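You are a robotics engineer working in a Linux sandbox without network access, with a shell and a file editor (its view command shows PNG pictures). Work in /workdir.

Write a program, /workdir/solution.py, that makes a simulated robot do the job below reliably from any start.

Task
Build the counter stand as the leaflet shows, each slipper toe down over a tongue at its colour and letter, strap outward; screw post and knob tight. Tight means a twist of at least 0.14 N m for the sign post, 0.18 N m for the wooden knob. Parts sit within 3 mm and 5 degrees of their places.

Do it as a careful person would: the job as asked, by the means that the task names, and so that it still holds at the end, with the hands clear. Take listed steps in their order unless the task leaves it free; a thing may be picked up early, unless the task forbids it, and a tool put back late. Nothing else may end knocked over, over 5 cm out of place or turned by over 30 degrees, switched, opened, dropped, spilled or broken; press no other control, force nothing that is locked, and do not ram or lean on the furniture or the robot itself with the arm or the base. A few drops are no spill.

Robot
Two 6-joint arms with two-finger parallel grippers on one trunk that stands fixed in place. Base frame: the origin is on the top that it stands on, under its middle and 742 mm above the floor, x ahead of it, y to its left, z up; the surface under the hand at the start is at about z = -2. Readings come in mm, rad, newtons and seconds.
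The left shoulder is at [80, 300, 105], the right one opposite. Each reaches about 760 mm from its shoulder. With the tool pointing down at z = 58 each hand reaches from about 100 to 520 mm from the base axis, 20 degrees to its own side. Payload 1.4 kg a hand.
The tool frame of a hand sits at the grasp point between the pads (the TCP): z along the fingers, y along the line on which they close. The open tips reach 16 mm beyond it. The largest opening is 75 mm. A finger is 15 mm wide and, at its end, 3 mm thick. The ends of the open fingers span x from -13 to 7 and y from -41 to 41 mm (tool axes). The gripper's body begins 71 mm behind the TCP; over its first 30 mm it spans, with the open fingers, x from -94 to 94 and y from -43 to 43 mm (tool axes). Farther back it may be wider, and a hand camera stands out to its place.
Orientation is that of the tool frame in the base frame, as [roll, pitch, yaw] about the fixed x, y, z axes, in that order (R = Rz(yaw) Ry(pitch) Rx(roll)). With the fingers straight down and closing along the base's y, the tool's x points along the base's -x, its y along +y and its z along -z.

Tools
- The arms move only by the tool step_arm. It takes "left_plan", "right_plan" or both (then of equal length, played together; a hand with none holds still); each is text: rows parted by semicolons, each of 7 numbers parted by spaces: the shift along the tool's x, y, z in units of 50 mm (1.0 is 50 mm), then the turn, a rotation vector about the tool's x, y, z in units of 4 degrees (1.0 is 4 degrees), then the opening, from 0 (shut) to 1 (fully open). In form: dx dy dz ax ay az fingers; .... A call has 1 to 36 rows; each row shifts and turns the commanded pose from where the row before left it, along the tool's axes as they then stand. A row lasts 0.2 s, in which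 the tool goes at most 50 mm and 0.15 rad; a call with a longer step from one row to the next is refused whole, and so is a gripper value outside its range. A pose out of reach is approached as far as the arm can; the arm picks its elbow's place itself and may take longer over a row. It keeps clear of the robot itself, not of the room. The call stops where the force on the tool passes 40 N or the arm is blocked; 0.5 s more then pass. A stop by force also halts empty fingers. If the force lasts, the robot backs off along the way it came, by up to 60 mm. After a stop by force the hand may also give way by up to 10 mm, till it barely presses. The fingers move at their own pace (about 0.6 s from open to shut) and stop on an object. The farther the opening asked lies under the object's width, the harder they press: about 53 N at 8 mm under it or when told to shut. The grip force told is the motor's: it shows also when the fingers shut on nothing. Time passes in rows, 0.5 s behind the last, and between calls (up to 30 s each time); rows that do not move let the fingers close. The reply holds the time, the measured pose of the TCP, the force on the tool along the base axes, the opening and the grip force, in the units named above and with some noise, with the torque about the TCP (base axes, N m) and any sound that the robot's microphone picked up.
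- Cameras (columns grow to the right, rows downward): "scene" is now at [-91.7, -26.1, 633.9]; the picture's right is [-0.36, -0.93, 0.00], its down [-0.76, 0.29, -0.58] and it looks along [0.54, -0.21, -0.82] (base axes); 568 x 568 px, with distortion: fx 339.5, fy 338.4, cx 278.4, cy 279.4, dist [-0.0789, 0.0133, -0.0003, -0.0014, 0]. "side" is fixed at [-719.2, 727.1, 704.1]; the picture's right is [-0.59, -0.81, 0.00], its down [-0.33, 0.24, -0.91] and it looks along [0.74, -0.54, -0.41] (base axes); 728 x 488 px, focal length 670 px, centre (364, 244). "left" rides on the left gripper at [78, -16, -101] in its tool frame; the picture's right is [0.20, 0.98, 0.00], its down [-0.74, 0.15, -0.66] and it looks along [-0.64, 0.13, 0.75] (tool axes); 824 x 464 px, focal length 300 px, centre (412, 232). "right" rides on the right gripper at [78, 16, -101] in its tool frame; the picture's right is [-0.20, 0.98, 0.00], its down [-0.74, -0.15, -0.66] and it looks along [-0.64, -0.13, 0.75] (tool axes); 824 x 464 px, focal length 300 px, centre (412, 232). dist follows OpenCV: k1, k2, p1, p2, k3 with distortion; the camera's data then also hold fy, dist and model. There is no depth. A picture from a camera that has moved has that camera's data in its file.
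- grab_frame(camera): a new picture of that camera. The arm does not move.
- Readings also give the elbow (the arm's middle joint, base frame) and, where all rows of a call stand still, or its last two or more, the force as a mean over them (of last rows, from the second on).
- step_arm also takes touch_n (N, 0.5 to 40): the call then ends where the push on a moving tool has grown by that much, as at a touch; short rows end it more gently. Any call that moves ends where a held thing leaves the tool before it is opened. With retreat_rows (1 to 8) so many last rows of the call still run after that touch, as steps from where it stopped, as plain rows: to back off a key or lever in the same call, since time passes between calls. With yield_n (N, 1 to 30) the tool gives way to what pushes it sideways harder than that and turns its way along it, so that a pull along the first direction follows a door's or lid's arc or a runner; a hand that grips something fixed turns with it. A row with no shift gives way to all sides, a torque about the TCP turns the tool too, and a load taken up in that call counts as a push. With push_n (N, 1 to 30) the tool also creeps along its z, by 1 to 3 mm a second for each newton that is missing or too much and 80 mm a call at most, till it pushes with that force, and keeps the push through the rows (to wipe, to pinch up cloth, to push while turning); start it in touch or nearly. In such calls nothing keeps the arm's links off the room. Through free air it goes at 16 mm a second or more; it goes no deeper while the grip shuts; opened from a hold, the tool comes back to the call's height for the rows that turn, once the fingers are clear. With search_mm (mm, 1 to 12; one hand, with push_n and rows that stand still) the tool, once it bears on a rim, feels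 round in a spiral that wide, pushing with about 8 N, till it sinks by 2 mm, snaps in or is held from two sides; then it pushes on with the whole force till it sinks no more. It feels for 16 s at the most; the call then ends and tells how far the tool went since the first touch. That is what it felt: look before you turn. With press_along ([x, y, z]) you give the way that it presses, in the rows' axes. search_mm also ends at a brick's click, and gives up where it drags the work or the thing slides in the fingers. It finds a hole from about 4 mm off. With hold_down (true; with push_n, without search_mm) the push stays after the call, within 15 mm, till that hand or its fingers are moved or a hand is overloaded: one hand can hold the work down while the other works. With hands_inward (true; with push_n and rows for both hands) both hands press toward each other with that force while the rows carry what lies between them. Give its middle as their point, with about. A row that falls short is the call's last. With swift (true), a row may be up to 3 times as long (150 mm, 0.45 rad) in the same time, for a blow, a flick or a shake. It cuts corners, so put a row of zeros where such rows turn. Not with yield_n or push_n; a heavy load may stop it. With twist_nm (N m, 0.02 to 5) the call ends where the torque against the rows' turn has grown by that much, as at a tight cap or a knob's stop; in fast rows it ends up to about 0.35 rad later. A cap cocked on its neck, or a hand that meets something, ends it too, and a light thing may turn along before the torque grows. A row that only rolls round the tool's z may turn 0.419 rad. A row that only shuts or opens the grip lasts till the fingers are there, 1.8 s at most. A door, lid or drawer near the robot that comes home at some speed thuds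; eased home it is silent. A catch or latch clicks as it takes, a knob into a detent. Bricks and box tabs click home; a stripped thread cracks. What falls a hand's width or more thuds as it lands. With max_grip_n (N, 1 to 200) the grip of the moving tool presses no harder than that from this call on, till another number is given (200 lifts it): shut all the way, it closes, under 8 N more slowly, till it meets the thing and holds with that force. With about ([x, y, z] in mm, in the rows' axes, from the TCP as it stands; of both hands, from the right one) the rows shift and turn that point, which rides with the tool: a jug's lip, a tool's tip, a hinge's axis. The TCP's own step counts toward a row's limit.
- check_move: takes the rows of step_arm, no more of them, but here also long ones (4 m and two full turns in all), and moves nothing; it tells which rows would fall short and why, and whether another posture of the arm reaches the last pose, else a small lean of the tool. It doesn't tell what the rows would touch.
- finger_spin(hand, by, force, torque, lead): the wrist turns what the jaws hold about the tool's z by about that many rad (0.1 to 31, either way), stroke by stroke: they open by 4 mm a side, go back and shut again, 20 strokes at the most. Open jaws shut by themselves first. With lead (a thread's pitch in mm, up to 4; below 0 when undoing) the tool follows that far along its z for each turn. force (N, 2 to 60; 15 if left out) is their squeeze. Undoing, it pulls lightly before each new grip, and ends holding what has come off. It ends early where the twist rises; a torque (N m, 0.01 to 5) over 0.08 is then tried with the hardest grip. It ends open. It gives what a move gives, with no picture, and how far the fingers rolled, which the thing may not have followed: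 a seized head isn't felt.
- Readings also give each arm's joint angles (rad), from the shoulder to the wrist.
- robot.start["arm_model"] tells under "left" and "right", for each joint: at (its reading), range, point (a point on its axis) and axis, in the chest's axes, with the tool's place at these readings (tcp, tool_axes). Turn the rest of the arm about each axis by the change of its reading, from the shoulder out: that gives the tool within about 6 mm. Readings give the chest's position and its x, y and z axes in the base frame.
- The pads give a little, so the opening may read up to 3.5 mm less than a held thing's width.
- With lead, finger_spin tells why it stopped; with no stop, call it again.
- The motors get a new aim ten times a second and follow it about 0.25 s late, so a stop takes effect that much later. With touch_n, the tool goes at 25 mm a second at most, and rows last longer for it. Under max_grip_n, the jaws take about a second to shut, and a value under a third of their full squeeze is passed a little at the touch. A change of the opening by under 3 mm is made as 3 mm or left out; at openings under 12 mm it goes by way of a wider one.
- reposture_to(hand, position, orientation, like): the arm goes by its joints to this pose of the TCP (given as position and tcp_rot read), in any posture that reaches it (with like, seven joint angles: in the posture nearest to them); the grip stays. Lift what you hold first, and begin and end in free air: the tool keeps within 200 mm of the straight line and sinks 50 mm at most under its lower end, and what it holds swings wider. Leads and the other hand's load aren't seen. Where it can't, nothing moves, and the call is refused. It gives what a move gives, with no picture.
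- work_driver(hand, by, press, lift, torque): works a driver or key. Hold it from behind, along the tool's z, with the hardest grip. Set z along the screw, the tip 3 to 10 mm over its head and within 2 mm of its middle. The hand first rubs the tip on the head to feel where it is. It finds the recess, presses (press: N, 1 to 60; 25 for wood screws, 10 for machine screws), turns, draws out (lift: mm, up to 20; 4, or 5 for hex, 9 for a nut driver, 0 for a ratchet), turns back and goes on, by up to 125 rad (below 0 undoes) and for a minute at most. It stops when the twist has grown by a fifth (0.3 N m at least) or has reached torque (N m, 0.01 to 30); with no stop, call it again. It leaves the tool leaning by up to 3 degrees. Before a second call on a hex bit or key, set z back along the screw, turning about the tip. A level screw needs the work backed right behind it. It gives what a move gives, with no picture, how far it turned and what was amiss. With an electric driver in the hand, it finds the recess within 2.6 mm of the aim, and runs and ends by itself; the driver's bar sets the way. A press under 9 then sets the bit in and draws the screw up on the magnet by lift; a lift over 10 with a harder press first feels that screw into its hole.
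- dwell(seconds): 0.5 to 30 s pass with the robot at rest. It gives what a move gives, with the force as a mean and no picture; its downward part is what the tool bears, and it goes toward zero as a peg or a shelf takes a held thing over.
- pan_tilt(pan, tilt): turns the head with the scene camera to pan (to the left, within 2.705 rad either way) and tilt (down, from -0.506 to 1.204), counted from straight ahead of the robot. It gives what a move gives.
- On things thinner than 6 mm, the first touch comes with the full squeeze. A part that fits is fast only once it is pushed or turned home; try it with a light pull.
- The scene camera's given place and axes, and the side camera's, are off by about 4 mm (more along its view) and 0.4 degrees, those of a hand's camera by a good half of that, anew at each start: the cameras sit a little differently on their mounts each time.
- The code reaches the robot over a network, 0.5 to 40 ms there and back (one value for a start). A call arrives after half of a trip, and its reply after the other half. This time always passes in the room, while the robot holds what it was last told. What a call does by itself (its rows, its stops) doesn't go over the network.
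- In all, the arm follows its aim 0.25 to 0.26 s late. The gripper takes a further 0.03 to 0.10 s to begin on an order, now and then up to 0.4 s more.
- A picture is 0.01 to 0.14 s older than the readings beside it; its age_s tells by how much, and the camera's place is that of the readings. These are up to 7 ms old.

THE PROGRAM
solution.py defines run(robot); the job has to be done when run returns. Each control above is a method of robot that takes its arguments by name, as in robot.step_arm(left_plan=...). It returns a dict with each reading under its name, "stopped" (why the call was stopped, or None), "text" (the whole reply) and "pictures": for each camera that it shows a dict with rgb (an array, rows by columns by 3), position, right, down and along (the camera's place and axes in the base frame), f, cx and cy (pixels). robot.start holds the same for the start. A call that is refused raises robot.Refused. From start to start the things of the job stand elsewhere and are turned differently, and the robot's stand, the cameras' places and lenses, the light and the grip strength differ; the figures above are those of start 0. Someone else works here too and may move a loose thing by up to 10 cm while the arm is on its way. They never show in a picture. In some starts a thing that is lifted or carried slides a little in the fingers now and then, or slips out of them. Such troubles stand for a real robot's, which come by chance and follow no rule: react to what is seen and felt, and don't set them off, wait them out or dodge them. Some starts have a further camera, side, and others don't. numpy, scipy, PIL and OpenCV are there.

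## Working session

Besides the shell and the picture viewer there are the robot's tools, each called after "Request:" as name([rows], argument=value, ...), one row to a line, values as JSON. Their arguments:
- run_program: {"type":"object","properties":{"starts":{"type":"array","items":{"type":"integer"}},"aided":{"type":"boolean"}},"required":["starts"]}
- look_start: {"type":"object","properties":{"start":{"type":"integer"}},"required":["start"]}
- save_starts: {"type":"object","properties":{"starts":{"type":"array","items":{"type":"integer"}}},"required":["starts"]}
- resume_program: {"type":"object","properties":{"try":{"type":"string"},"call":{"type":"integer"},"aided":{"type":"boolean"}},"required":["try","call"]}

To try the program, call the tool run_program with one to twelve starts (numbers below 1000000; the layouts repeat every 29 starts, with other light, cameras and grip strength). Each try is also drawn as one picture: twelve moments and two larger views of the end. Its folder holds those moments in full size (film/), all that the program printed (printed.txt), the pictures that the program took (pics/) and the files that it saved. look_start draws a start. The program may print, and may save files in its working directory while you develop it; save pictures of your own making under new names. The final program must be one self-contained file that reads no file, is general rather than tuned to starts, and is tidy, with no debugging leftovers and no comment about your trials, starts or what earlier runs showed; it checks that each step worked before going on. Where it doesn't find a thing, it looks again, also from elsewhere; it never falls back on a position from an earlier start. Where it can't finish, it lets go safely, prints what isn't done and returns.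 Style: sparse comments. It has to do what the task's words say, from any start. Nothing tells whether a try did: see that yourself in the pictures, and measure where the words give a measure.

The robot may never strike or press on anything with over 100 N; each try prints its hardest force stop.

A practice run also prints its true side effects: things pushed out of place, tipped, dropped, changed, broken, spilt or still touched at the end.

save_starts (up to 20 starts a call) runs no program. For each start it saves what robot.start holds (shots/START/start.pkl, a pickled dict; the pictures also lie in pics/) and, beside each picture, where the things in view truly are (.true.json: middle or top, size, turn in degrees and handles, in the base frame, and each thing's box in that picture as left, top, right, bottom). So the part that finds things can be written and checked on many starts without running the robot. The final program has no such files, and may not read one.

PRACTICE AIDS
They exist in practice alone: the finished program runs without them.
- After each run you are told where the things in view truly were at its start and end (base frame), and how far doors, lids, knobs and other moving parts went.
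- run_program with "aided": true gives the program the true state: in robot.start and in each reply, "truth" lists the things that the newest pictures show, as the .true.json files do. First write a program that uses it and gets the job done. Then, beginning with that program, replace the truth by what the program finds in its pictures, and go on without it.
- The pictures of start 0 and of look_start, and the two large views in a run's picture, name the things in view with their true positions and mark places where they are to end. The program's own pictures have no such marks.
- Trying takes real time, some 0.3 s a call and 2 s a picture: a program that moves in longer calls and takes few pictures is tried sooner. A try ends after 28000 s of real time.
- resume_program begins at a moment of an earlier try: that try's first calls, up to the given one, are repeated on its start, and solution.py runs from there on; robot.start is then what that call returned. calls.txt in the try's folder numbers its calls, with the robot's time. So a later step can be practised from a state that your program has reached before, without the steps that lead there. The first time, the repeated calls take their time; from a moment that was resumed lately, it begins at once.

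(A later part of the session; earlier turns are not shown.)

```bash
cd /workdir/dev; cat geo.py kin.py plan.py
```

```text
import cv2
import numpy as np
from scipy import ndimage, optimize
from scipy.spatial.transform import Rotation as Rot

UP = np.array([0.0, 0.0, 1.0])
DEG = np.pi / 180


def unit(v):
    v = np.asarray(v, float)
    return v / np.linalg.norm(v)


def cross(a, b):
    return np.array([a[1] * b[2] - a[2] * b[1], a[2] * b[0] - a[0] * b[2], a[0] * b[1] - a[1] * b[0]])


def rot(v):
    if a < 1e-12:
        return np.eye(3)
    x, y, z = np.asarray(v) / a
    K = np.array([[0, -z, y], [z, 0, -x], [-y, x, 0]])
    return np.eye(3) + np.sin(a) * K + (1 - np.cos(a)) * K @ K


def rotvec(R):
    v = 0.5 * np.array([R[2, 1] - R[1, 2], R[0, 2] - R[2, 0], R[1, 0] - R[0, 1]])
    s, c = np.linalg.norm(v), 0.5 * (np.trace(R) - 1)
    if s < 1e-6:
        return v if c > 0 else Rot.from_matrix(R).as_rotvec()
    return v * (np.arctan2(s, c) / s)


def rz(a):
    return rot([0, 0, a])


def pose(R=None, p=None):
    T = np.eye(4)
    if R is not None:
        T[:3, :3] = R
    if p is not None:
        T[:3, 3] = p
    return T


def inv(T):
    return pose(T[:3, :3].T, -T[:3, :3].T @ T[:3, 3])


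def at(T, p):
    return np.asarray(p, float) @ T[:3, :3].T + T[:3, 3]


def axes(z, y):
    z = unit(z)
    y = unit(y - np.dot(y, z) * z)
    return np.column_stack([cross(y, z), y, z])


def wrap(a):
    return (a + np.pi) % (2 * np.pi) - np.pi


def rx(a):
    return rot([a, 0, 0])


def ry(a):
    return rot([0, a, 0])


def shifted(T, d):
    return pose(T[:3, :3], T[:3, 3] + d)


def heading(v):
    return float(np.arctan2(v[1], v[0]))


def polar(a):
    return np.array([np.cos(a), np.sin(a), 0.0])


def blend(A, B, t):
    return pose(rot(rotvec(B[:3, :3] @ A[:3, :3].T) * t) @ A[:3, :3], A[:3, 3] * (1 - t) + B[:3, 3] * t)


def apart(A, B):
    return float(np.linalg.norm(A[:3, 3] - B[:3, 3])), float(np.linalg.norm(rotvec(A[:3, :3] @ B[:3, :3].T)))
# Kinematics. Joints are counted alike for both arms: yaw, shoulder, elbow, wrist pitch, wrist yaw, roll.

TOOL0 = np.array([[0, 0, 1], [0, 1, 0], [-1, 0, 0.0]])
LINKS = np.array([[20, 0, 105], [0, 0, 264], [245, 0, 60], [74, 0, 0], [0, 0, 0], [166.3, 0, -44]], float)
AXIS = (2, 1, 1, 1, 2, 0)
ZERO = np.array([0, 0, np.pi / 2, 0, 0, 0])


def spin(k, a):
    R = np.zeros(a.shape + (3, 3))
    i, j = (k + 1) % 3, (k + 2) % 3
    R[..., k, k] = 1
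    R[..., i, i] = R[..., j, j] = np.cos(a)
    R[..., j, i] = np.sin(a)
    R[..., i, j] = -R[..., j, i]
    return R


class Chain:
    def __init__(self, name):
        self.side = 1 if name == "right" else -1
        self.foot = np.array([60.0, -300.0 * self.side, 0.0])
        self.lo = np.array([-2.58, -1.535, 0.3, -1.535, -1.535, -2.059])
        self.hi = np.array([2.58, 2.059, 3.0, 1.535, 1.535, 2.059])

    def frames(self, q):
        """Axes of each link and place of its far end; q may be a stack of postures."""
        q = np.asarray(q, float) - ZERO
        R, p, Rs, ps = np.eye(3), self.foot, [], []
        for j in range(6):
            R = R @ spin(AXIS[j], q[..., j])
            p = p + R @ LINKS[j]
            Rs.append(R)
            ps.append(p)
        return Rs, ps

    def fk(self, q):
        Rs, ps = self.frames(q)
        T = np.zeros(ps[5].shape[:-1] + (4, 4))
        T[..., :3, :3], T[..., :3, 3], T[..., 3, 3] = Rs[5] @ TOOL0, ps[5], 1
        return T

    def jac(self, q):
        Rs, ps = self.frames(q)
        roots = [self.foot] + ps[:5]
        return np.array([np.r_[cross(Rs[j][:, AXIS[j]], ps[5] - roots[j]), Rs[j][:, AXIS[j]]] for j in range(6)]).T

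    def ik(self, T):
        """Joint angles, and the room left to the nearest joint limit (below 0: out of reach)."""
        R = T[..., :3, :3] @ TOOL0.T
        w = T[..., :3, 3] - R @ LINKS[5] - self.foot
        yaw, r = np.arctan2(w[..., 1], w[..., 0]), np.hypot(w[..., 0], w[..., 1])
        R = spin(2, -yaw) @ R
        swing = np.arcsin(np.clip(R[..., 1, 0], -1, 1))
        pitch = np.arctan2(-R[..., 2, 0], R[..., 0, 0])
        roll = np.arctan2(-R[..., 1, 2], R[..., 1, 1])
        x, z = r - 20 - 74 * np.cos(pitch), w[..., 2] - 105 + 74 * np.sin(pitch)
        d, a, b = np.hypot(x, z), 264.0, np.hypot(245, 60)
        c = (d * d - a * a - b * b) / (2 * a * b)
        bend = np.arccos(np.clip(c, -1, 1))
        q2 = np.arctan2(x, z) - np.arctan2(b * np.sin(bend), a + b * np.cos(bend))
        q3 = bend + np.arctan2(60, 245)
        q = np.stack([yaw, q2, q3, wrap(pitch + np.pi / 2 - q2 - q3), swing, roll], -1)
        room = np.minimum(self.room(q), (r - 60) / 200)
        return q, np.where(np.abs(c) > 1, np.minimum(room, 1 - np.abs(c)), room)

    def room(self, q):
        return np.minimum(q - self.lo, self.hi - q).min(-1)
# Collision model and path search. The arm is a set of balls; things are boxes and upright drums.

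def balls(a, b, r, n, r2=None):
    return np.column_stack([np.linspace(a, b, n), np.linspace(r, r if r2 is None else r2, n)])


def box(T, half):
    return T, np.array(half, float), False


def drum(T, radius, z0, z1):
    return T @ pose(p=[0, 0, (z0 + z1) / 2]), np.array([radius, radius, (z1 - z0) / 2]), True


def solid_distance(solid, P):
    T, half, round_ = solid
    d = np.abs((P - T[:3, 3]) @ T[:3, :3])
    if round_:
        d = np.stack([np.hypot(d[..., 0], d[..., 1]) - half[0], d[..., 2] - half[2]], -1)
    else:
        d = d - half
    out = np.maximum(d, 0)
    return np.sqrt((out * out).sum(-1)) + np.minimum(d.max(-1), 0)


def ball_gaps(P, r, Q, s):
    return np.sqrt(np.maximum((P * P).sum(-1)[..., None] - 2 * P @ Q.T + (Q * Q).sum(-1), 0)) - r[:, None] - s


def ray_entry(solid, eye, D, grow):
    """Share of each ray eye + t D at which it enters the solid, or infinity."""
    T, half, round_ = solid
    o, d, half = (eye - T[:3, 3]) @ T[:3, :3], D @ T[:3, :3] + 1e-9, half + grow
    ends = np.sort([(-half - o) / d, (half - o) / d], 0)
    first, last = ends[0].max(1), ends[1].min(1)
    if round_:
        a, b = (d[:, :2] ** 2).sum(1), d[:, :2] @ o[:2]
        root = np.sqrt(np.maximum(b * b - a * (o[:2] @ o[:2] - half[0] ** 2), 0))
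        first, last = np.maximum(first, (-b - root) / a), np.minimum(last, (root - b) / a)
    return np.where((first < last) & (last > 0), first, np.inf)


ARM_BALLS = {
    1: balls([0, 0, -220], [0, 0, 0], 45, 6, 55),
    2: np.vstack([balls([-200, 0, 0], [-170, 0, 0], 50, 2), balls([-130, 0, 0], [0, 0, 0], 38, 5, 42)]),
    3: np.array([[-35, 0, 35, 34], [0, 0, 65, 42], [0, 0, 0, 38]], float),
}


PALM_BALLS = np.vstack([balls([-44, 0, -140], [-44, 0, -108], 36, 2), balls([-24, -30, -84], [-24, 30, -84], 20, 3),
                        balls([-64, -30, -84], [-64, 30, -84], 20, 3), balls([0, 0, -112], [55, 0, -104], 12, 4, 20),
                        [[82, -12, -105, 24], [82, 12, -105, 24]]])
FINGER_BALLS = np.vstack([balls([4, 1.5, 12], [2, 3, -10], 4.5, 4, 6), balls([-7, 1.5, 10], [-21, 3, -11], 4.5, 4, 6),
                          balls([-1, 5, -22], [-5, 10, -58], 9, 3, 15), balls([-25, 5, -22], [-58, 10, -66], 9, 4, 17),
                          [[-25, 10, -52, 14]]])


def hand_balls(gap, trim=0.0):
    finger = FINGER_BALLS + [0, gap / 2, 0, -trim]
    return np.vstack([PALM_BALLS, finger, finger * [1, -1, 1, 1]])


def arm_balls(chain, q, hand):
    Rs, ps = chain.frames(q)
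    parts = [(Rs[j], ps[j], b) for j, b in ARM_BALLS.items()] + [(Rs[5] @ TOOL0, ps[5], hand)]
    P = np.concatenate([b[:, :3] @ np.swapaxes(R, -1, -2) + p[..., None, :] for R, p, b in parts], -2)
    return P, np.concatenate([b[:, 3] for _, _, b in parts])


class Space:
    """What one arm, with what it holds, has to keep clear of."""

    def __init__(self, chain, hand, solids, other, floor):
        self.chain, self.hand, self.solids, self.other, self.floor = chain, hand, solids, other, floor
        self.column = drum(pose(p=chain.foot), 70, -20, 150)
        self.middles = np.array([s[0][:3, 3] for s in solids])
        self.sizes = np.array([[np.linalg.norm(s[1])] for s in solids])

    def gaps(self, q, cap=60.0):
        """For each posture, each ball's distance to the nearest thing, followed by its height over the table."""
        P, r = arm_balls(self.chain, np.atleast_2d(q), self.hand)
        d = np.full(P.shape[:2], float(cap))
        flat, radii, best = P.reshape(-1, 3), np.tile(r, len(P)), d.reshape(-1)
        lo, hi = (flat - radii[:, None]).min(0) - cap, (flat + radii[:, None]).max(0) + cap
        for k in np.flatnonzero(((self.middles + self.sizes > lo) & (self.middles - self.sizes < hi)).all(1)):
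            off = flat - self.middles[k]
            near = np.flatnonzero(np.einsum("ij,ij->i", off, off) < (self.sizes[k] + radii + cap) ** 2)
            if len(near):
                best[near] = np.minimum(best[near], solid_distance(self.solids[k], flat[near]) - radii[near])
        n = len(self.hand)
        own = (np.linalg.norm(P[:, -n:, None] - P[:, None, :5], axis=-1) - r[:5]).min(2)
        d[:, -n:] = np.minimum(d[:, -n:], np.minimum(own, solid_distance(self.column, P[:, -n:])) - r[-n:])
        if self.other is not None:
            d = np.minimum(d, ball_gaps(P, r, *self.other).min(2) - 6)
        return np.hstack([d, P[..., 2] - self.floor - r])

    def clearance(self, q, cap=60.0):
        return self.gaps(q, cap).min(1)

    def free(self, a, b, margin, ends):
        q = np.linspace(a, b, int(travel(a, b) / 9) + 2)
        need = np.repeat([margin, 2.5 * margin], len(ends[0][1]) // 2)
        for end, has in ends:
            need = np.minimum(need, has - 1 + 0.12 * travel(q, end)[:, None])
        return all((self.gaps(q[k::4], margin + 1) >= need[k::4]).all() for k in range(min(4, len(q))))

    def path(self, a, b, margin, rounds=500):
        ends = [(q, self.gaps(q)[0]) for q in (a, b)]
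        if self.free(a, b, margin, ends):
            return [a, b]
        rng = np.random.default_rng(0)
        trees = [([a], [-1]), ([b], [-1])]
        lo = np.maximum(np.minimum(a, b) - [0.7, 0.9, 0.9, 1.0, 0.7, 0.7], self.chain.lo + 0.03)
        hi = np.minimum(np.maximum(a, b) + [0.7, 0.3, 0.7, 0.7, 0.7, 0.7], self.chain.hi - 0.03)

        def grow(tree, goal, steps):
            nodes, parents = tree
            k = int(np.argmin(travel(np.array(nodes), goal)))
            for _ in range(steps):
                far = travel(nodes[k], goal)
                q = nodes[k] + (goal - nodes[k]) * min(1, 90 / max(far, 1e-6))
                if self.chain.ik(self.chain.fk(q))[1] < 0 or not self.free(nodes[k], q, margin, ends):
                    break
                nodes.append(q)
                parents.append(k)
                k = len(nodes) - 1
                if far <= 90:
                    return k, True
            return k, False

        def branch(tree, k):
            return [] if k < 0 else branch(tree, tree[1][k]) + [tree[0][k]]

        for i in range(rounds):
            one, two = trees[i % 2], trees[1 - i % 2]
            k, _ = grow(one, rng.uniform(lo, hi), 3)
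            m, met = grow(two, one[0][k], 40)
            if met:
                way = branch(one, k) + branch(two, m)[::-1]
                return self.shorten(way[::-1] if i % 2 else way, margin, ends)
        return None

    def shorten(self, way, margin, ends):
        out, i = [way[0]], 0
        while i < len(way) - 1:
            i = next((j for j in range(len(way) - 1, i + 1, -1) if self.free(way[i], way[j], margin, ends)), i + 1)
            out.append(way[i])
        return out


def travel(a, b):
    return np.linalg.norm((a - b) * [480, 450, 380, 240, 180, 110], axis=-1)
```

```bash
cd /workdir/dev; cat vis.py models.py
```

```text
# Pictures and model fitting.

HUES = {"orange": (26, 12, 0.42), "purple": (263, 28, 0.15), "teal": (176, 22, 0.24), "pink": (349, 18, 0.22),
        "wood": (32, 13, 0.25)}


def ramp(x, a, b):
    return np.clip((x - a) / (b - a), 0, 1)


def sample(img, uv):
    uv = np.clip(uv, -9, 9000).astype(np.float32)
    return cv2.remap(img, uv[..., 0], uv[..., 1], cv2.INTER_LINEAR, borderMode=cv2.BORDER_REPLICATE)


def colour_cast(rgb):
    x = rgb[::4, ::4].reshape(-1, 3)
    x = np.log(x[(x.max(1) < 245) & (x.min(1) > 35)].astype(float))
    c, m = x - x.mean(1, keepdims=True), np.zeros(3)
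    for r in (0.3, 0.15, 0.08, 0.08):
        near = np.linalg.norm(c - m, axis=1) < r
        if near.sum() > 50:
            m = np.median(c[near], 0)
    return m


class View:
    def __init__(self, pic, cast=None):
        rgb = np.asarray(pic["rgb"])
        self.rgb = rgb * np.exp(-(colour_cast(rgb) if cast is None else cast)).astype(np.float32)
        self.h, self.w = rgb.shape[:2]
        self.f = np.array([pic["f"], pic.get("fy", pic["f"])], float)
        self.c = np.array([pic["cx"], pic["cy"]], float) - 0.5
        self.dist = np.array(pic.get("dist", np.zeros(5)), float)
        self.told = self.T = pose(axes(pic["along"], np.array(pic["down"], float)), pic["position"])
        self.hidden = np.zeros((self.h, self.w), bool)
        self.soft = cv2.GaussianBlur(self.rgb, (0, 0), 0.7)
        self.hsv = cv2.cvtColor(cv2.GaussianBlur(self.rgb, (0, 0), 0.9), cv2.COLOR_RGB2HSV)
        self.maps = {}

    def map(self, name):
        """How much each pixel looks like the named colour."""
        if name not in self.maps:
            h, s, v = np.moveaxis(self.hsv, -1, 0)
            if name in ("dark", "light"):
                m = np.log(self.soft.mean(2) + 8) * (1.5 if name == "light" else -1.5)
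            else:
                hue, width, sat = HUES[name]
                m = ramp(np.abs((h - hue + 180) % 360 - 180), width * 1.3, width * 0.7)
                m = m * ramp(s, sat * 0.7, sat * 1.3) * ramp(v, 10, 24)
            self.maps[name] = m.astype(np.float32)
        return self.maps[name]

    def pixels(self, P):
        z = np.maximum(P[..., 2], 5.0)
        x, y = P[..., 0] / z, P[..., 1] / z
        if self.dist.any():
            k1, k2, p1, p2, k3 = self.dist
            r = np.minimum(x * x + y * y, 3.0)
            x, y = x * k + 2 * p1 * x * y + p2 * (r + 2 * x * x), y * k + 2 * p2 * x * y + p1 * (r + 2 * y * y)
        return np.stack([x, y], -1) * self.f + self.c

    def project(self, P):
        return self.pixels(at(inv(self.T), P))

    def rays(self, uv):
        xy = (np.asarray(uv, float).reshape(-1, 2) - self.c) / self.f
        if self.dist.any():
            xy = cv2.undistortPoints(xy[:, None], np.eye(3), self.dist)[:, 0]
        return np.column_stack([xy, np.ones(len(xy))]) @ self.T[:3, :3].T

    def on_level(self, uv, z):
        d = self.rays(uv)
        return self.T[:3, 3] + d * ((z - self.T[2, 3]) / np.minimum(d[:, 2:], -1e-3))

    def shows(self, uv, edge=2):
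        u, v = uv[..., 0], uv[..., 1]
        ok = (u >= edge) & (u < self.w - 1 - edge) & (v >= edge) & (v < self.h - 1 - edge)
        return ok & ~self.hidden[np.where(ok, v + 0.5, 0).astype(int), np.where(ok, u + 0.5, 0).astype(int)]

    def hide(self, P, grow=3):
        """Leave out what lies behind the convex hull of these points (camera frame)."""
        if (P[:, 2] > 20).any():
            mask = self.hidden.view(np.uint8)
            hull = cv2.convexHull(np.clip(self.pixels(P), -4000, 4000).round().astype(np.int32))
            cv2.fillConvexPoly(mask, hull, 1)
            cv2.polylines(mask, [hull], True, 1, 2 * grow)


def match_edges(view, M, outline, reach):
    """Seek the picture's edge across each outline point. M places the model in the camera frame."""
    found, shown = [], 0
    steps = np.arange(-np.ceil(reach) - 3, np.ceil(reach) + 3.1, 0.5)
    for colour, P, along, out in outline(inv(M)[:3, 3]):
        C = at(M, P)
        uv = view.pixels(C)
        t = view.pixels(C + 0.2 * along @ M[:3, :3].T) - uv
        t /= np.linalg.norm(t, axis=1, keepdims=True) + 1e-9
        n = t[:, ::-1] * [1, -1]
        n *= np.where(((view.pixels(C + 0.2 * out @ M[:3, :3].T) - uv) * n).sum(1) < 0, -1, 1)[:, None]
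        keep = view.shows(uv) & (C[:, 2] > 20)
        if not keep.any():
            continue
        P, uv, t, n = P[keep], uv[keep], t[keep], n[keep]
        shown += len(P)
        line = uv[:, None] + steps[:, None] * n[:, None]
        rgb = sum(sample(view.soft, line + k * t[:, None]) for k in (-1, 0, 1)) / 3
        like = sample(view.map(colour), line)
        slope = np.linalg.norm(rgb[:, 6:-4] - rgb[:, 4:-6], axis=2)
        drop = np.clip(like[:, 1:-9] - like[:, 9:-1], 0, 1)[:, 1:-1]
        a, b, c = slope[:, :-2], slope[:, 1:-1], slope[:, 2:]
        s = steps[6:-6]
        score = np.sqrt(b) * drop * (drop > 0.15) * (b >= a) * (b > c) * np.exp(-0.7 * (s / reach) ** 2)
        k, i = score.argmax(1), np.arange(len(P))
        a, b, c = a[i, k], b[i, k], c[i, k]
        hit = uv + n * (s[k] + 0.25 * (a - c) / np.minimum(a - 2 * b + c, -1e-6))[:, None]
        ok = (score[i, k] > 0.3) & view.shows(hit)
        found.append((P[ok], hit[ok], n[ok]))
    if not found:
        return np.zeros((0, 3)), np.zeros((0, 2)), np.zeros((0, 2)), 0
    return (*map(np.vstack, zip(*found)), shown)


def twist(x):
    return pose(rot(x[3:6]), x[:3])


def untwist(T):
    return np.r_[T[:3, 3], rotvec(T[:3, :3])]


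def variance(spread):
    return np.diag(np.square(np.multiply(spread, [1, 1, 1, DEG, DEG, DEG])))


class Fit:
    """Pose of a model whose outline best meets the picture's edges; prior is the covariance of the first guess."""

    def __init__(self, outline, view, guess, prior, reach=8):
        stiff = np.diag([0] * 6 + [1 / 0.4 ** 2])
        stiff[:6, :6] = np.linalg.inv(prior + variance([0.01] * 6))
        nudge = np.array([1e-2] * 3 + [1e-4] * 3 + [1e-2])
        x, M = np.zeros(7), inv(view.T) @ guess

        def misses(x):
            return ((view.pixels(at(M @ twist(x), P)) - hit) * n).sum(1) + x[6]

        for reach in [r for r in (24, 16, 10, 6, 4, 3, 2) if r <= max(reach * 1.3, 3)]:
            P, hit, n, self.shown = match_edges(view, M @ twist(x), outline, reach)
            for scale in (0.8, 0.4, 0.3):
                r = misses(x)
                J = np.array([(misses(x + d) - r) / e for d, e in zip(np.diag(nudge), nudge)]).T
                w = 1 / (1 + (r / max(scale * reach, 0.6)) ** 2) ** 2 / max(1.0, 0.5 * reach) ** 2
                H = J.T @ (J * w[:, None]) + stiff
                x = x - np.linalg.solve(H, J.T @ (w * r) + stiff @ x)
        self.x, self.T, self.hits = x, guess @ twist(x), hit
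        self.cover = np.linalg.inv(H)[:6, :6]
        self.info, self.pull = np.linalg.inv(self.cover) - stiff[:6, :6], (stiff @ x)[:6]
        self.met = float(np.exp(-0.5 * (misses(x) / 1.2) ** 2).sum())
        self.share = self.met / max(self.shown, 1)
# Shapes of the parts (mm). An outline function takes the eye's place in the part's frame and gives groups of
# (colour, points, direction along the edge, direction out of the colour).

def polygon_edges(loop, step, trim=0.0):
    loop = np.array(loop, float)
    rows = []
    for a, b in zip(loop, np.roll(loop, -1, 0)):
        length, t = np.linalg.norm(b - a), unit(b - a)
        out = (a + b) / 2 - loop.mean(0)
        n = max(int((length - 2 * trim) / step), 1)
        for s in trim + (np.arange(n) + 0.5) / n * (length - 2 * trim):
            rows.append([a + s * t, t, unit(out - out.dot(t) * t)])
    return tuple(np.moveaxis(np.array(rows), 1, 0))


def corners(lo, hi):
    return np.array([[x, y, z] for x in (lo[0], hi[0]) for y in (lo[1], hi[1]) for z in (lo[2], hi[2])], float)


def ring(radius, z, n):
    a = np.arange(n) * 2 * np.pi / n
    out = np.column_stack([np.cos(a), np.sin(a), 0 * a])
    return out * radius + [0, 0, z], np.cross(UP, out), out


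# The stand's frame lies in the middle of the base's top, x toward the first place.
PLACES = [("purple", "R"), ("purple", "L"), ("teal", "R"), ("teal", "L"), ("orange", "R"), ("orange", "L")]
BASE_R, BASE_H, SLOT_R = 125.0, 28.0, 82.0


def patch(k, r0, r1, half, step, z=0.0):
    return polygon_edges(at(pose(rz(k * 60 * DEG)), [[r0, -half, z], [r1, -half, z], [r1, half, z], [r0, half, z]]),
                         step, 2)


LABEL_EDGES = [(c, *map(np.vstack, zip(*[patch(k, 94, 118, 24, 5, 0.3) for k in range(6) if PLACES[k][0] == c])))
               for c in ("purple", "teal", "orange")]
SLOT_EDGES = [patch(k, SLOT_R - 2.4, SLOT_R + 2.4, 18.4, 4) for k in range(6)]


def base_outline(slots=range(6)):
    def outline(eye):
        P, t, out = ring(BASE_R - 0.15, 0, 120)
        far = ((eye - P) * out).sum(1) < 0
        groups = LABEL_EDGES + [("light", P[far], t[far], out[far])]
        if len(slots):
            groups.append(("dark", *map(np.vstack, zip(*[SLOT_EDGES[k] for k in slots]))))
        return groups
    return outline


# Finger edges of the right hand, y from the pad outward; the left hand is its mirror image.
FINGER_EDGES = {
    1: [([-13.9, -0.2, 8.9], [-42.1, 1.0, -31.0], -1), ([7.7, 1.9, 12.3], [7.7, 5.7, -8.7], 1),
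        ([8.1, 7.1, -15.6], [8.1, 19.2, -44.5], 1)],
    -1: [([-13.6, 0.8, 8.7], [-42.5, 1.0, -30.6], -1), ([8.1, 1.45, 12.3], [8.1, 5.25, -8.7], 1),
         ([8.4, 6.6, -15.8], [8.4, 18.7, -44.7], 1), ([-0.1, 0.2, 15.4], [-7.8, 0.2, 12.1], -1)]}


def finger_outline(side, gap):
    rows = []
    for s, edges in FINGER_EDGES.items():
        flip = np.array([1, s * side, 1])
        for a, b, out in edges:
            a, b = (np.array([a, b]) + [0, gap / 2, 0]) * flip
            if out > 0 or gap > 40:
                rows += [[p, unit(b - a), flip * [0, out, 0]] for p in np.linspace(a, b, int(np.linalg.norm(b - a) / 1.5))]
    return lambda eye: [("dark", *np.moveaxis(np.array(rows), 1, 0))]


def hand_hulls(side, gap):
    tip = [[8, 0, 16], [8, 2, 16], [-10, 0, 14], [-10, 2, 14], [8, 0, -12], [8, 6, -12], [-29, 0, -12], [-29, 6, -12]]
    hulls = [corners([-75, -46, -130], [-14, 46, -71])]
    for s, z in ((1, -62), (-1, -71)):
        root = tip[4:] + [[8, 21, -49], [9, 21, z], [10, 0, z], [-71, 0, -71], [-71, 21, -71]]
        plate = corners([-75, 0, -82], [-25, 21, -64]) if s > 0 else corners([-30, -31, -72], [8, 21, -63])
        hulls += [(np.array(h) + [0, gap / 2, 0]) * [1, s * side, 1] for h in (tip, root, plate)]
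    return hulls


def silhouette(pieces, step=2.5):
    """Outline function of a union of convex pieces, each a colour and its corner points."""
    def outline(eye):
        rims = []
        for colour, P in pieces:
            z = unit(P.mean(0) - eye)
            C = (P - eye) @ axes(z, np.roll(z, 1) * [1, -1, 0.5] + 0.01)
            flat = (C[:, :2] / np.maximum(C[:, 2:], 1)).astype(np.float32)
            loop = P[cv2.convexHull(flat, returnPoints=False)[:, 0]]
            side = np.roll(loop, -1, 0) - loop
            out = np.cross(side, loop - eye)
            out /= np.linalg.norm(out, axis=1, keepdims=True) + 1e-12
            rims.append((colour, loop, side, out * -np.sign(out @ z)[:, None]))
        groups = []
        for k, (colour, loop, side, out) in enumerate(rims):
            length = np.linalg.norm(side, axis=1)
            ends = np.cumsum(length)
            s = np.arange(step / 2, ends[-1], step)
            i = np.searchsorted(ends, s)
            along = side[i] / length[i, None]
            P = loop[i] + side[i] - along * (ends[i] - s)[:, None]
            keep = np.ones(len(P), bool)
            for m, rim in enumerate(rims):
                keep &= (m == k) | (((P - eye) @ rim[3].T).max(1) > (0.02 if m < k else -0.02))
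            if colour and keep.any():
                groups.append((colour, P[keep], along[keep], out[i][keep]))
        return groups
    return outline


def lathe(profile, n=32):
    return np.vstack([ring(r, z, n)[0] for r, z in profile])


def smooth(points, closed):
    P = np.array(points, float)
    for _ in range(2):
        Q = np.roll(P, -1, 0)
        cut = np.stack([0.75 * P + 0.25 * Q, 0.25 * P + 0.75 * Q], 1).reshape(-1, P.shape[1])
        P = cut if closed else np.vstack([P[:1], cut[:-2], P[-1:]])
    return P
```

```bash
cd /workdir/dev; cat parts.py see.py; cat tboot.py t10.py t12.py devtools.py
```

```text
# The loose parts: looks, bulk, and the ways in which a hand can take them.

def fan(point, closing, first, angles, width, cost=0.0):
    """Grasps at one point, the hand swung round the line on which it closes, with its camera on either side."""
    closing = np.array(closing, float)
    return [(pose(axes(rot(closing * a * DEG) @ first, closing * s), point), width, cost) for a in angles for s in (1, -1)]


class Thing:
    lift = 16.0
    squeeze, give = 200, 6
    swings = ()
    spread = [5, 5, 0.8, 0.1, 0.1, 5]
    vagueness = variance([0.1, 0.1, 0.2, 0.1, 0.1, 0.3])

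    def __init__(self, name, colour, pieces, bulk, cloud, grasps):
        self.name, self.colour, self.bulk, self.cloud = name, colour, bulk, cloud
        self.T = self.hand = self.grip = None
        self.mounted = self.lost = False
        self.shape(pieces)
        if grasps:
            hands = np.array([np.column_stack([at(G, hand_balls(w + 18)[:, :3]), hand_balls(w, 7)[:, 3]]) for G, w, _ in grasps])
            clear = np.min([(solid_distance(s, hands[..., :3]) - hands[..., 3]).min(1) for s in bulk], 0) > 7
            self.grasps, self.widths, self.costs = (np.array(a)[clear] for a in zip(*grasps))
            traits = self.grasps[:, 2] if self.swings else self.grasps.reshape(-1, 16)
            self.kinds = np.unique(traits.round(3) + 0.0, return_index=True, return_inverse=True, axis=0)[1:]

    def shape(self, pieces):
        self.pieces = pieces
        self.points = np.vstack([P for _, P in pieces])
        self.middle = (self.points.min(0) + self.points.max(0)) / 2
        self.outline = silhouette(pieces, min(2.5, np.ptp(self.points, axis=0).max() / 30))

    def squash(self, G, share):
        pass

    def solids(self, T):
        return [(T @ S, half, round_) for S, half, round_ in self.bulk]

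    def balls(self, T):
        return np.column_stack([at(T, self.cloud[:, :3]), self.cloud[:, 3]])

    def rising(self):
        return self.T[:3, 2] if self.T[2, 2] > 0.99 else UP

    @property
    def place(self):
        return self.hand.T @ self.grip if self.hand else self.T


class Tongue(Thing):
    lift = 28.0
    spread = [2, 2, 0.8, 0.5, 0.5, 1]

    def __init__(self, name):
        a = np.linspace(0, np.pi, 17)
        face = np.vstack([[[-18, 0], [18, 0]], np.column_stack([18 * np.cos(a), 104 + 18 * np.sin(a)])])
        P = np.array([[x, y, z] for x, z in face for y in (-2, 2)])
        swings, grasps = range(-130, 131, 10), []
        for flat, edge, cost in ((103, 93, 0), (72, 64, 0.4), (28, 24, 1)):
            grasps += fan([0, 0, flat], [0, 1, 0], -UP, swings, 4, cost) + fan([0, 0, edge], [1, 0, 0], -UP, swings, 36, cost)
        bulk = [box(pose(p=[0, 0, 52]), [18, 2, 52]), drum(pose(rx(90 * DEG), [0, 0, 104]), 18, -2, 2)]
        cloud = np.vstack([balls([x, 0, 7], [x, 0, 110], 11, 8) for x in (-10, 10)])
        super().__init__(name, "wood", [("wood", P)], bulk, cloud, grasps)


class Slipper(Thing):
    """Origin under the middle of the sole, y toward the toe; the figures are those of a right foot."""

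    squeeze, give = 5.5, 15
    vagueness = variance([0.3, 0.3, 0.3, 0.3, 0.5, 0.3])
    SOLE = [[-10.2, -81.6], [10.9, -81.3], [22.9, -73.2], [28.2, -58.4], [28.7, -32.1], [30.5, -12.2], [32.9, 8.1],
            [33.6, 27.6], [31.8, 51.1], [24.4, 67.6], [12.6, 78.5], [-3.9, 82.4], [-20, 77.6], [-30.1, 64.2],
            [-32.6, 46.7], [-33.1, 23.7], [-31.2, 4.3], [-28.2, -14.7], [-27.2, -36.6], [-27.2, -60.7], [-21.8, -73.6]]
    FLANK = [[4.9, 0.1, 0.2], [1.7, 3.3, 3.6], [0.9, 8.7, 8.1], [1.3, 15.9, 14.4], [2.4, 18.5, 16.6]]
    ARCHES = [[[-28.8, -5.1, 17.1], [-29, 4.6, 23.8], [-26.5, 4.4, 36.7], [-15.9, 6.8, 46.6], [0.2, 7.1, 48.5],
               [15.5, 7.6, 45.8], [26.9, 5.1, 35.5], [30.3, 2.2, 24.8], [30, -6, 16.8]],
              [[-30.7, 14.2, 15], [-30.3, 14.5, 24.1], [-26.6, 13, 34.7], [0, 12, 40], [25.4, 13.1, 34.1],
               [31.1, 14.3, 24.4], [30.8, 14, 15]],
              [[-31.5, 40, 14.1], [-30.3, 40.2, 21.4], [-25.9, 40.5, 29.4], [-15.1, 40, 33.1], [22.2, 40.2, 28.2],
               [29.8, 40.9, 21.7], [31.1, 40.1, 14.4]],
              [[-27.2, 61.6, 14.9], [-28, 60, 20.2], [-21.4, 59.4, 26.2], [-12.4, 58.8, 28.3], [-2, 57.3, 29.4],
               [7.7, 56.1, 28.9], [18.2, 54.9, 26.4], [26.7, 54.8, 20.5], [25.6, 56.4, 15.5]]]

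    def __init__(self, name, colour):
        grasps = []
        for y, cost in ((-58, 0), (-36, 0.1), (-16, 0.3), (28, 0.8)):
            for a in range(0, 360, 10):
                z = rx(a * DEG) @ -UP
                grasps += fan([0.4, y, 10] - 9 * z * abs(z[2]), [1, 0, 0], -UP, [a], np.interp(y, [-58, -16, 28], [54, 57, 64]), cost)
        for a in range(-100, 101, 10):
            grasps += fan([0, -54, 9.2] - 16 * polar((90 + a) * DEG), UP, [0, 1, 0], [a], 18.4, 0.3)
        for a in range(-60, 61, 10):
            grasps += fan([17 * np.sin(a * DEG), 31.5, 33 - 4 * np.sin(a * DEG) ** 2], [0, 1, 0], -UP, [a], 51, 1.5)
        bulk = [box(pose(p=[0, -27, 9]), [28, 27, 9]), drum(pose(p=[0, -54, 0]), 27.5, 0, 18.5),
                drum(pose(p=[-1, 51, 0]), 30, 0, 17), box(pose(p=[0, 26, 12]), [32, 28, 12]),
                box(pose(rx(-21 * DEG), [0, 29, 28]), [25, 27, 11])]
        cloud = np.vstack([balls([x, -63, 9], [x, 62, 9], 17, 7) for x in (-13, 13)] + [[[0, 18, 22, 32], [0, 40, 14, 26]]])
        super().__init__(name, colour, self.model(colour, "R"), bulk, cloud, grasps)
        self.foot, self.strain = None, np.eye(4)

    def squash(self, G, share):
        """The foam narrows as a whole along the line on which the fingers close."""
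        self.strain = G @ np.diag([1, share, 1, 1]) @ inv(G)
        self.shape([(colour, at(self.strain, P)) for colour, P in self.model(self.colour, self.foot)])

    @classmethod
    def model(cls, colour, foot):
        edge = smooth(cls.SOLE, True)
        t = np.roll(edge, -1, 0) - np.roll(edge, 1, 0)
        inward = t[:, ::-1] * [-1, 1] / np.linalg.norm(t, axis=1, keepdims=True)
        sole = np.vstack([np.column_stack([edge + inward * d, np.interp(edge[:, 1], [-80, 80], z)]) for d, *z in cls.FLANK])
        y = np.tile(edge[:, 1], len(cls.FLANK))
        strap = np.vstack([smooth(a, False) for a in cls.ARCHES])
        return [(colour, (P - [0.2, 0, 0]) * [1 if foot == "R" else -1, 1, 1]) for P in (sole[y < -4], sole[y > -16], strap)]


def round_grasps(heights, swings, width, turns=24):
    return [g for z, cost in heights for a in np.arange(turns) * 2 * np.pi / turns
            for g in fan([0, 0, z], polar(a), -UP, swings, width, cost)]


class Post(Thing):
    lift = 26.0
    swings = (45, 60, 75, 90)

    def __init__(self):
        pieces = [("wood", lathe([(12.5, 14), (12.5, 190)])), (None, lathe([(12.4, 0), (12.4, 13)], 12))]
        bulk = [drum(pose(), 12.5, 0, 190), drum(pose(), 4, 190, 251)]
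        cloud = np.vstack([balls([0, 0, 8], [0, 0, 184], 15, 12), balls([0, 0, 203], [0, 0, 247], 7, 5)])
        super().__init__("post", "wood", pieces, bulk, cloud, round_grasps([(174, 0), (100, 1)], self.swings, 25))


class Sign(Thing):
    def __init__(self):
        grasps = []
        for x in (-40, 0, 40):
            grasps += fan([x, 0, 34], [0, 1, 0], -UP, range(-180, 180, 10), 20, abs(x) / 200)
            grasps += fan([x, 0, 25], UP, [0, 1, 0], range(0, 360, 15), 50, 1)
        cloud = np.vstack([balls([-49, 0, z], [49, 0, z], 17, 6) for z in (12, 38)])
        super().__init__("sign", "pink", [("pink", corners([-60, -10, 0], [60, 10, 50]))],
                         [box(pose(p=[0, 0, 25]), [60, 10, 25])], cloud, grasps)


class Knob(Thing):
    swings = (0.1, 15, 30, 38, 45, 52, 60, 75, 90)

    def __init__(self):
        head = lathe([(11, 14), (16, 18), (16, 25), (15, 27), (12.5, 28)])
        super().__init__("knob", "wood", [("wood", head), ("wood", lathe([(11, 0), (11, 15)]))], [drum(pose(), 16, 0, 28)],
                         np.array([[0, 0, 16, 20.0]]), round_grasps([(22, 0)], self.swings, 32))


def rack():
    return Thing("rack", "wood", [("wood", corners([-30, -120, 0], [30, 120, 22]))], [box(pose(p=[0, 0, 11]), [30, 120, 11])],
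                 balls([0, -100, 11], [0, 100, 11], 30, 3), None)
def top_view(view, name, T, half, cell):
    g = np.arange(-half, half + cell / 2, cell)
    X, Y = np.meshgrid(g, g)
    C = at(inv(view.T) @ T, np.stack([X, Y, 0 * X], -1))
    uv = view.pixels(C)
    return sample(view.map(name), uv), view.shows(uv) & (C[..., 2] > 30)


def label_stamp(colour, turn, cell):
    n = int(130 / cell)
    stamp = np.zeros((2 * n + 1, 2 * n + 1), np.float32)
    for pad, value in ((7, -0.7), (0, 1)):
        for k in range(6):
            if PLACES[k][0] == colour:
                P = [[94 - pad, -24 - pad, 0], [118 + pad, -24 - pad, 0], [118 + pad, 24 + pad, 0], [94 - pad, 24 + pad, 0]]
                P = at(pose(rz(turn + k * 60 * DEG)), P)[:, :2] / cell + n
                cv2.fillConvexPoly(stamp, (P * 16).round().astype(np.int32), value, shift=4)
    return stamp


def seek_base(view, T, half, turns, cell=3.0):
    """Best match of the six labels in the plane of T, within half of its origin."""
    tops = {c: np.multiply(*top_view(view, c, T, half + 130, cell)) for c in ("purple", "teal", "orange")}
    best = (-1, T)
    for turn in turns:
        score = sum(np.sqrt(np.maximum(cv2.matchTemplate(top, label_stamp(c, turn, cell), cv2.TM_CCORR), 0))
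                    for c, top in tops.items()) * cell / (3 * 48)
        _, peak, _, where = cv2.minMaxLoc(score)
        if peak > best[0]:
            x, y = (np.array(where) + int(130 / cell)) * cell - half - 130
            best = (peak, T @ pose(rz(turn), [x, y, 0]))
    return best
def tframe(rig): return rig.cal.base() @ inv(rig.B0)
def tfind(self, thing):
    if thing.name.startswith('tongue'): raise Trouble('lost tongue')
    t = [t for t in self.robot.truth + (self.robot.start.get('truth') or []) if thing.key in t['name']][0]
    thing.T = shifted(tpose(t), [0, 0, -t['size'][2] / 2]); thing.T[:3, 3] += self.cal.base()[:3, 3] - self.B0[:3, 3]
Rig.find = tfind
def boot(robot, B=None):
    rig = Rig(robot)
    rig.B0 = shifted(tpose(tget('base')[0]), [0, 0, 8])
    rig.cal.set_base(rig.B0, [8, 8, 4, .03])
    def add(o, key): o.key = key; rig.things[o.name] = o; rig.find(o); return o
    for c, f in PLACES:
        o = add(Slipper(c + ' ' + f, c), c + (' left' if f == 'L' else ' right')); o.foot = f; o.shape(o.model(c, f))
    add(Post(), 'post'); add(Sign(), 'stand sign'); add(Knob(), 'knob')
    ts = tget('tongue'); r = rig.things['rack'] = rack()
    r.T = pose(rz(ts[0]['yaw'] * DEG), np.mean([t['centre'] for t in ts], 0) - 66 * UP)
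    for i in range(6):
        o = rig.things['tongue %d' % i] = Tongue('tongue %d' % i); o.T = r.T @ pose(p=[0, -100 + 40 * i, 5])
    o = tget('orange left')[0]['centre']
    rig.fixed['leaflet'] = [box(pose(p=[o[0] + 230, o[1] + 20, 150]), [130, 260, 160]), box(pose(p=[850, 0, 500]), [80, 2000, 600])]
    rig.fixed['block'] = [drum(rig.things['post'].T, 36, -14, 0)]
    for a in rig.arms: a.park()
    for a in rig.arms[::-1]:
        a.fit_mount(); a.jaws(0); a.fit_mount(); rig.calibrate(a, 5)
        if a.name == 'right': a.park()
    for o in rig.things.values(): o.T = shifted(o.T, rig.cal.base()[:3, 3] - rig.B0[:3, 3])
    return rig
def look_rack(rig):
    r = rig.things['rack']; a = rig.arms[0]; ts = [rig.things['tongue %d' % i] for i in range(6)]
    q, C = a.viewpoints(at(r.T, corners([-20, -110, 20], [20, 110, 125])), 200, 350, 15, 55, count=30000)
    d = at(inv(r.T), C[:, :3, 3])
    a.take_best(q, np.linalg.norm(d, axis=1) + np.abs(d[:, 1]) + .1 * travel(q, a.q), 30); v = a.look()
    rig.sight_base(v); v.T = a.camera()
    f = rig.fit(r, v, r.T, variance([5, 5, 1, .1, .1, 2]), 10); note('rack', f.share, f.x); r.T = f.T
    for i, o in enumerate(ts): o.T = r.T @ pose(p=[0, -100 + 40 * i, 5])
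    for o in ts:
        F = [rig.fit(o, v, o.T @ pose(rx(k * DEG), [0, k * .15, 0]), variance([.3, .4, .3, .7, .2, .3]), 4) for k in (-3, 0, 3)]
        f = max(F, key=lambda f: f.met); o.T = f.T; note(o.name, [round(f.share, 2) for f in F], untwist(inv(r.T) @ o.T) * [1, 1, 1, 57, 57, 57])
def off(o, goal): return untwist(inv(goal) @ o.place) * [1, 1, 1, 57, 57, 57]
def true(rig, key, near=None):
    robot = rig.robot; robot.grab_frame(camera='scene')
    for t in tget(key):
        p = at(inv(rig.B0), t['centre'])
        if np.hypot(*p[:2]) < 130: note('TRUE', t['name'], 'r', np.hypot(*p[:2]), 'ang', heading(p) / DEG % 360, 'z', p[2], 'yaw', (t['yaw'] - heading(rig.B0[:3, 0]) / DEG) % 360, 'tilt', t['tilt'])
def run(robot):
    if '_CP' in globals(): rig = restore(robot)
    else: rig = boot(robot); look_rack(rig)
    job = Job(rig); th = rig.things
    def todo(n):
        if not th[n].mounted:
            rig.tag = n; checkpoint(rig, n)
            if 'tongue' not in n:
                robot_look(rig)
            return True
    for i, k in enumerate(sorted(range(6), key=lambda k: -job.stand(k, 82)[0, 3])):
        if todo('tongue %d' % i): job.set_tongue(th[rig.tag], k)
    for k in (4, 5, 0, 1, 2, 3):
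        if todo(' '.join(PLACES[k])): job.hang_slipper(th[rig.tag], k); true(rig, th[rig.tag].key)
    if todo('post'): job.start_thread(th['post'], 12); checkpoint(rig); job.screw_tight(th['post'], 0, 174, .2); true(rig, 'post')
    if todo('sign'): job.set_sign(th['sign'], th['post']); job.align_sign(th['sign']); true(rig, 'stand sign')
    if todo('knob'):
        rig.loosen(th['sign'], [.3, .3, .3, .1, .1, 1]); job.start_thread(th['knob'], 251, th['sign']); checkpoint(rig)
    job.screw_tight(th['knob'], 240, 22, .24); true(rig, '')
def robot_look(rig):
    rig.robot.grab_frame(camera='scene')
    for t in rig.things.values():
        if hasattr(t, 'key') and not t.mounted and not t.hand and tget(t.key): rig.find(t)
def run(robot):
    rig = Rig(robot); rig.cal.set_base(pose(p=[2000, 0, 25]), [1] * 4)
    for a in rig.arms:
        q = a.q; one = q.copy(); one[1] = -.1; two = a.parked(); two[0] = q[0]
        a.follow([q, one, two, a.parked()])
    for pan, tilt in ((.9, .85), (0, .85), (-.9, .85)):
        rig.call('pan_tilt', pan=pan, tilt=tilt); note(list(rig.reply.get('pictures', {})))
        p = rig.robot.grab_frame(camera='scene')['pictures']['scene']; rig.record(View(p), p, None)
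    for a in rig.arms: a.look()

# ---- development only ----
import pickle, os, time, traceback
_LOG = open('log.txt', 'w'); _RIG = []
def _f(x):
    if isinstance(x, np.ndarray): return '[' + ' '.join(('%.1f' if np.abs(x).max() > 1.01 else '%.2f') % v for v in x.ravel()) + ']'
    if isinstance(x, (float, np.floating)): return '%.2f' % x
    return str(x)
def note(*a):
    _LOG.write('%6.1f ' % (_RIG[0].reply['time_s'] if _RIG else 0) + ' '.join(map(_f, a)) + '\n'); _LOG.flush()
class _Count:
    def __init__(s, r): s._r = r; s.n = 0; s.truth = r.start.get('truth'); s.start = r.start; s.Refused = r.Refused
    def __getattr__(s, k):
        f = getattr(s._r, k)
        def g(**a):
            s.n += 1
            r = f(**a)
            if r.get('truth'): s.truth = r['truth']
            for key in r:
                if key not in s.start and not any(w in key for w in ('mean force', 'joints allow', 'taken', 'truth', 'in reach')): note('   reply:', key, r[key])
            return r
        return g
_init = Rig.__init__
def _init2(self, robot, pics=None):
    robot = _Count(robot)
    if pics: robot.start = dict(robot.start, pictures={k: dict(p, rgb=np.full(p['rgb'], 99, np.uint8)) for k, p in pics.items()})
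    _init(self, robot); _RIG[:] = [self]; os.makedirs('views', exist_ok=True); self.tag = ''
Rig.__init__ = _init2
def _record(self, view, pic, arm):
    n = view.n = self.robot.n
    p = dict(pic); p['rgb'] = cv2.imencode('.jpg', p['rgb'], [cv2.IMWRITE_JPEG_QUALITY, 98, cv2.IMWRITE_JPEG_SAMPLING_FACTOR, cv2.IMWRITE_JPEG_SAMPLING_FACTOR_444])[1]
    pickle.dump(dict(pic=p, T=view.T, cam=arm.name if arm else 'scene', base=self.cal.base(), tag=self.tag, truth=self.robot.truth, cast=arm.cast if arm else None,
        arms={a.name: dict(T=a.T, q=a.q, mount=a.mount(), gap=a.gap) for a in self.arms},
        things={k: dict(T=t.T, grip=t.grip, hand=t.hand.name if t.hand else None, foot=getattr(t, 'foot', None)) for k, t in self.things.items()}), open('views/%04d.pkl' % n, 'wb'))
    note('  pic', n, arm.name if arm else 'scene', self.tag)
Rig.record = _record
def tget(n): return [t for t in _RIG[0].robot.truth if n in t['name']]
def tpose(t): return pose(rz(t['yaw'] * DEG), t['centre'])
def safe(f):
    def g(robot):
        try: f(robot)
        except BaseException:
            t = traceback.format_exc(); note(t); print('CRASH', t[-400:])
    return g
_send = Arm.send; _SENDS = open('sends.pkl', 'wb')
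def _send2(self, aims, rest=1, **o):
    a0, r0 = self.aim.copy(), self.reading.copy()
    r = _send(self, aims, rest, **o)
    pickle.dump(dict(arm=self.name, n=self.rig.robot.n, a0=a0, r0=r0, aims=np.array(aims), aim=self.aim, reading=self.reading, F=self.force, M=self.torque, o=o, stop=r, text=self.rig.reply['text'], gap=self.gap), _SENDS); _SENDS.flush()
    return r
Arm.send = _send2

def _state(o, skip): return {k: v for k, v in vars(o).items() if k not in skip}
def checkpoint(rig, label=''):
    d = dict(cal=vars(rig.cal), rig=_state(rig, ('robot', 'cal', 'arms', 'things', 'reply', 'resting', 'views')),
             arms=[dict(_state(a, ('rig', 'chain', 'motors', 'drive', 'blank', 'held')), drive=vars(a.drive)) for a in rig.arms],
             things={k: dict(_state(t, ('outline', 'hand', 'hands', 'grasps', 'widths', 'costs', 'pieces', 'points', 'bulk', 'cloud', 'kinds')), kind=type(t).__name__, hand=t.hand and t.hand.name) for k, t in rig.things.items()})
    pickle.dump(d, open('cp%d.pkl' % rig.robot.n, 'wb')); note('CHECKPOINT', rig.robot.n, label)
def restore(robot):
    import base64, zlib
    d = pickle.loads(zlib.decompress(base64.b64decode(_CP))); rig = Rig(robot, d['pics']); rig.robot.n = d['n']; rig.robot.truth = rig.robot.truth or []
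    vars(rig.cal).update(d['cal']); vars(rig).update(d['rig'])
    for a, s in zip(rig.arms, d['arms']): vars(a.drive).update(s.pop('drive')); vars(a).update(s); a.set_limits(); note('restored', a.name, (a.reading - (a.read(robot.start) or a.reading)) * 1000)
    for k, s in d['things'].items():
        kind, hand = s.pop('kind'), s.pop('hand')
        t = rig.things[k] = rack() if k == 'rack' else Tongue(k) if kind == 'Tongue' else Slipper(k, s['colour']) if kind == 'Slipper' else globals()[kind]()
        vars(t).update(s)
        if kind == 'Slipper' and t.foot: t.shape(t.model(t.colour, t.foot))
        if hand: t.hand = rig.arms[hand == 'right']; t.hand.held = t
    return rig
```

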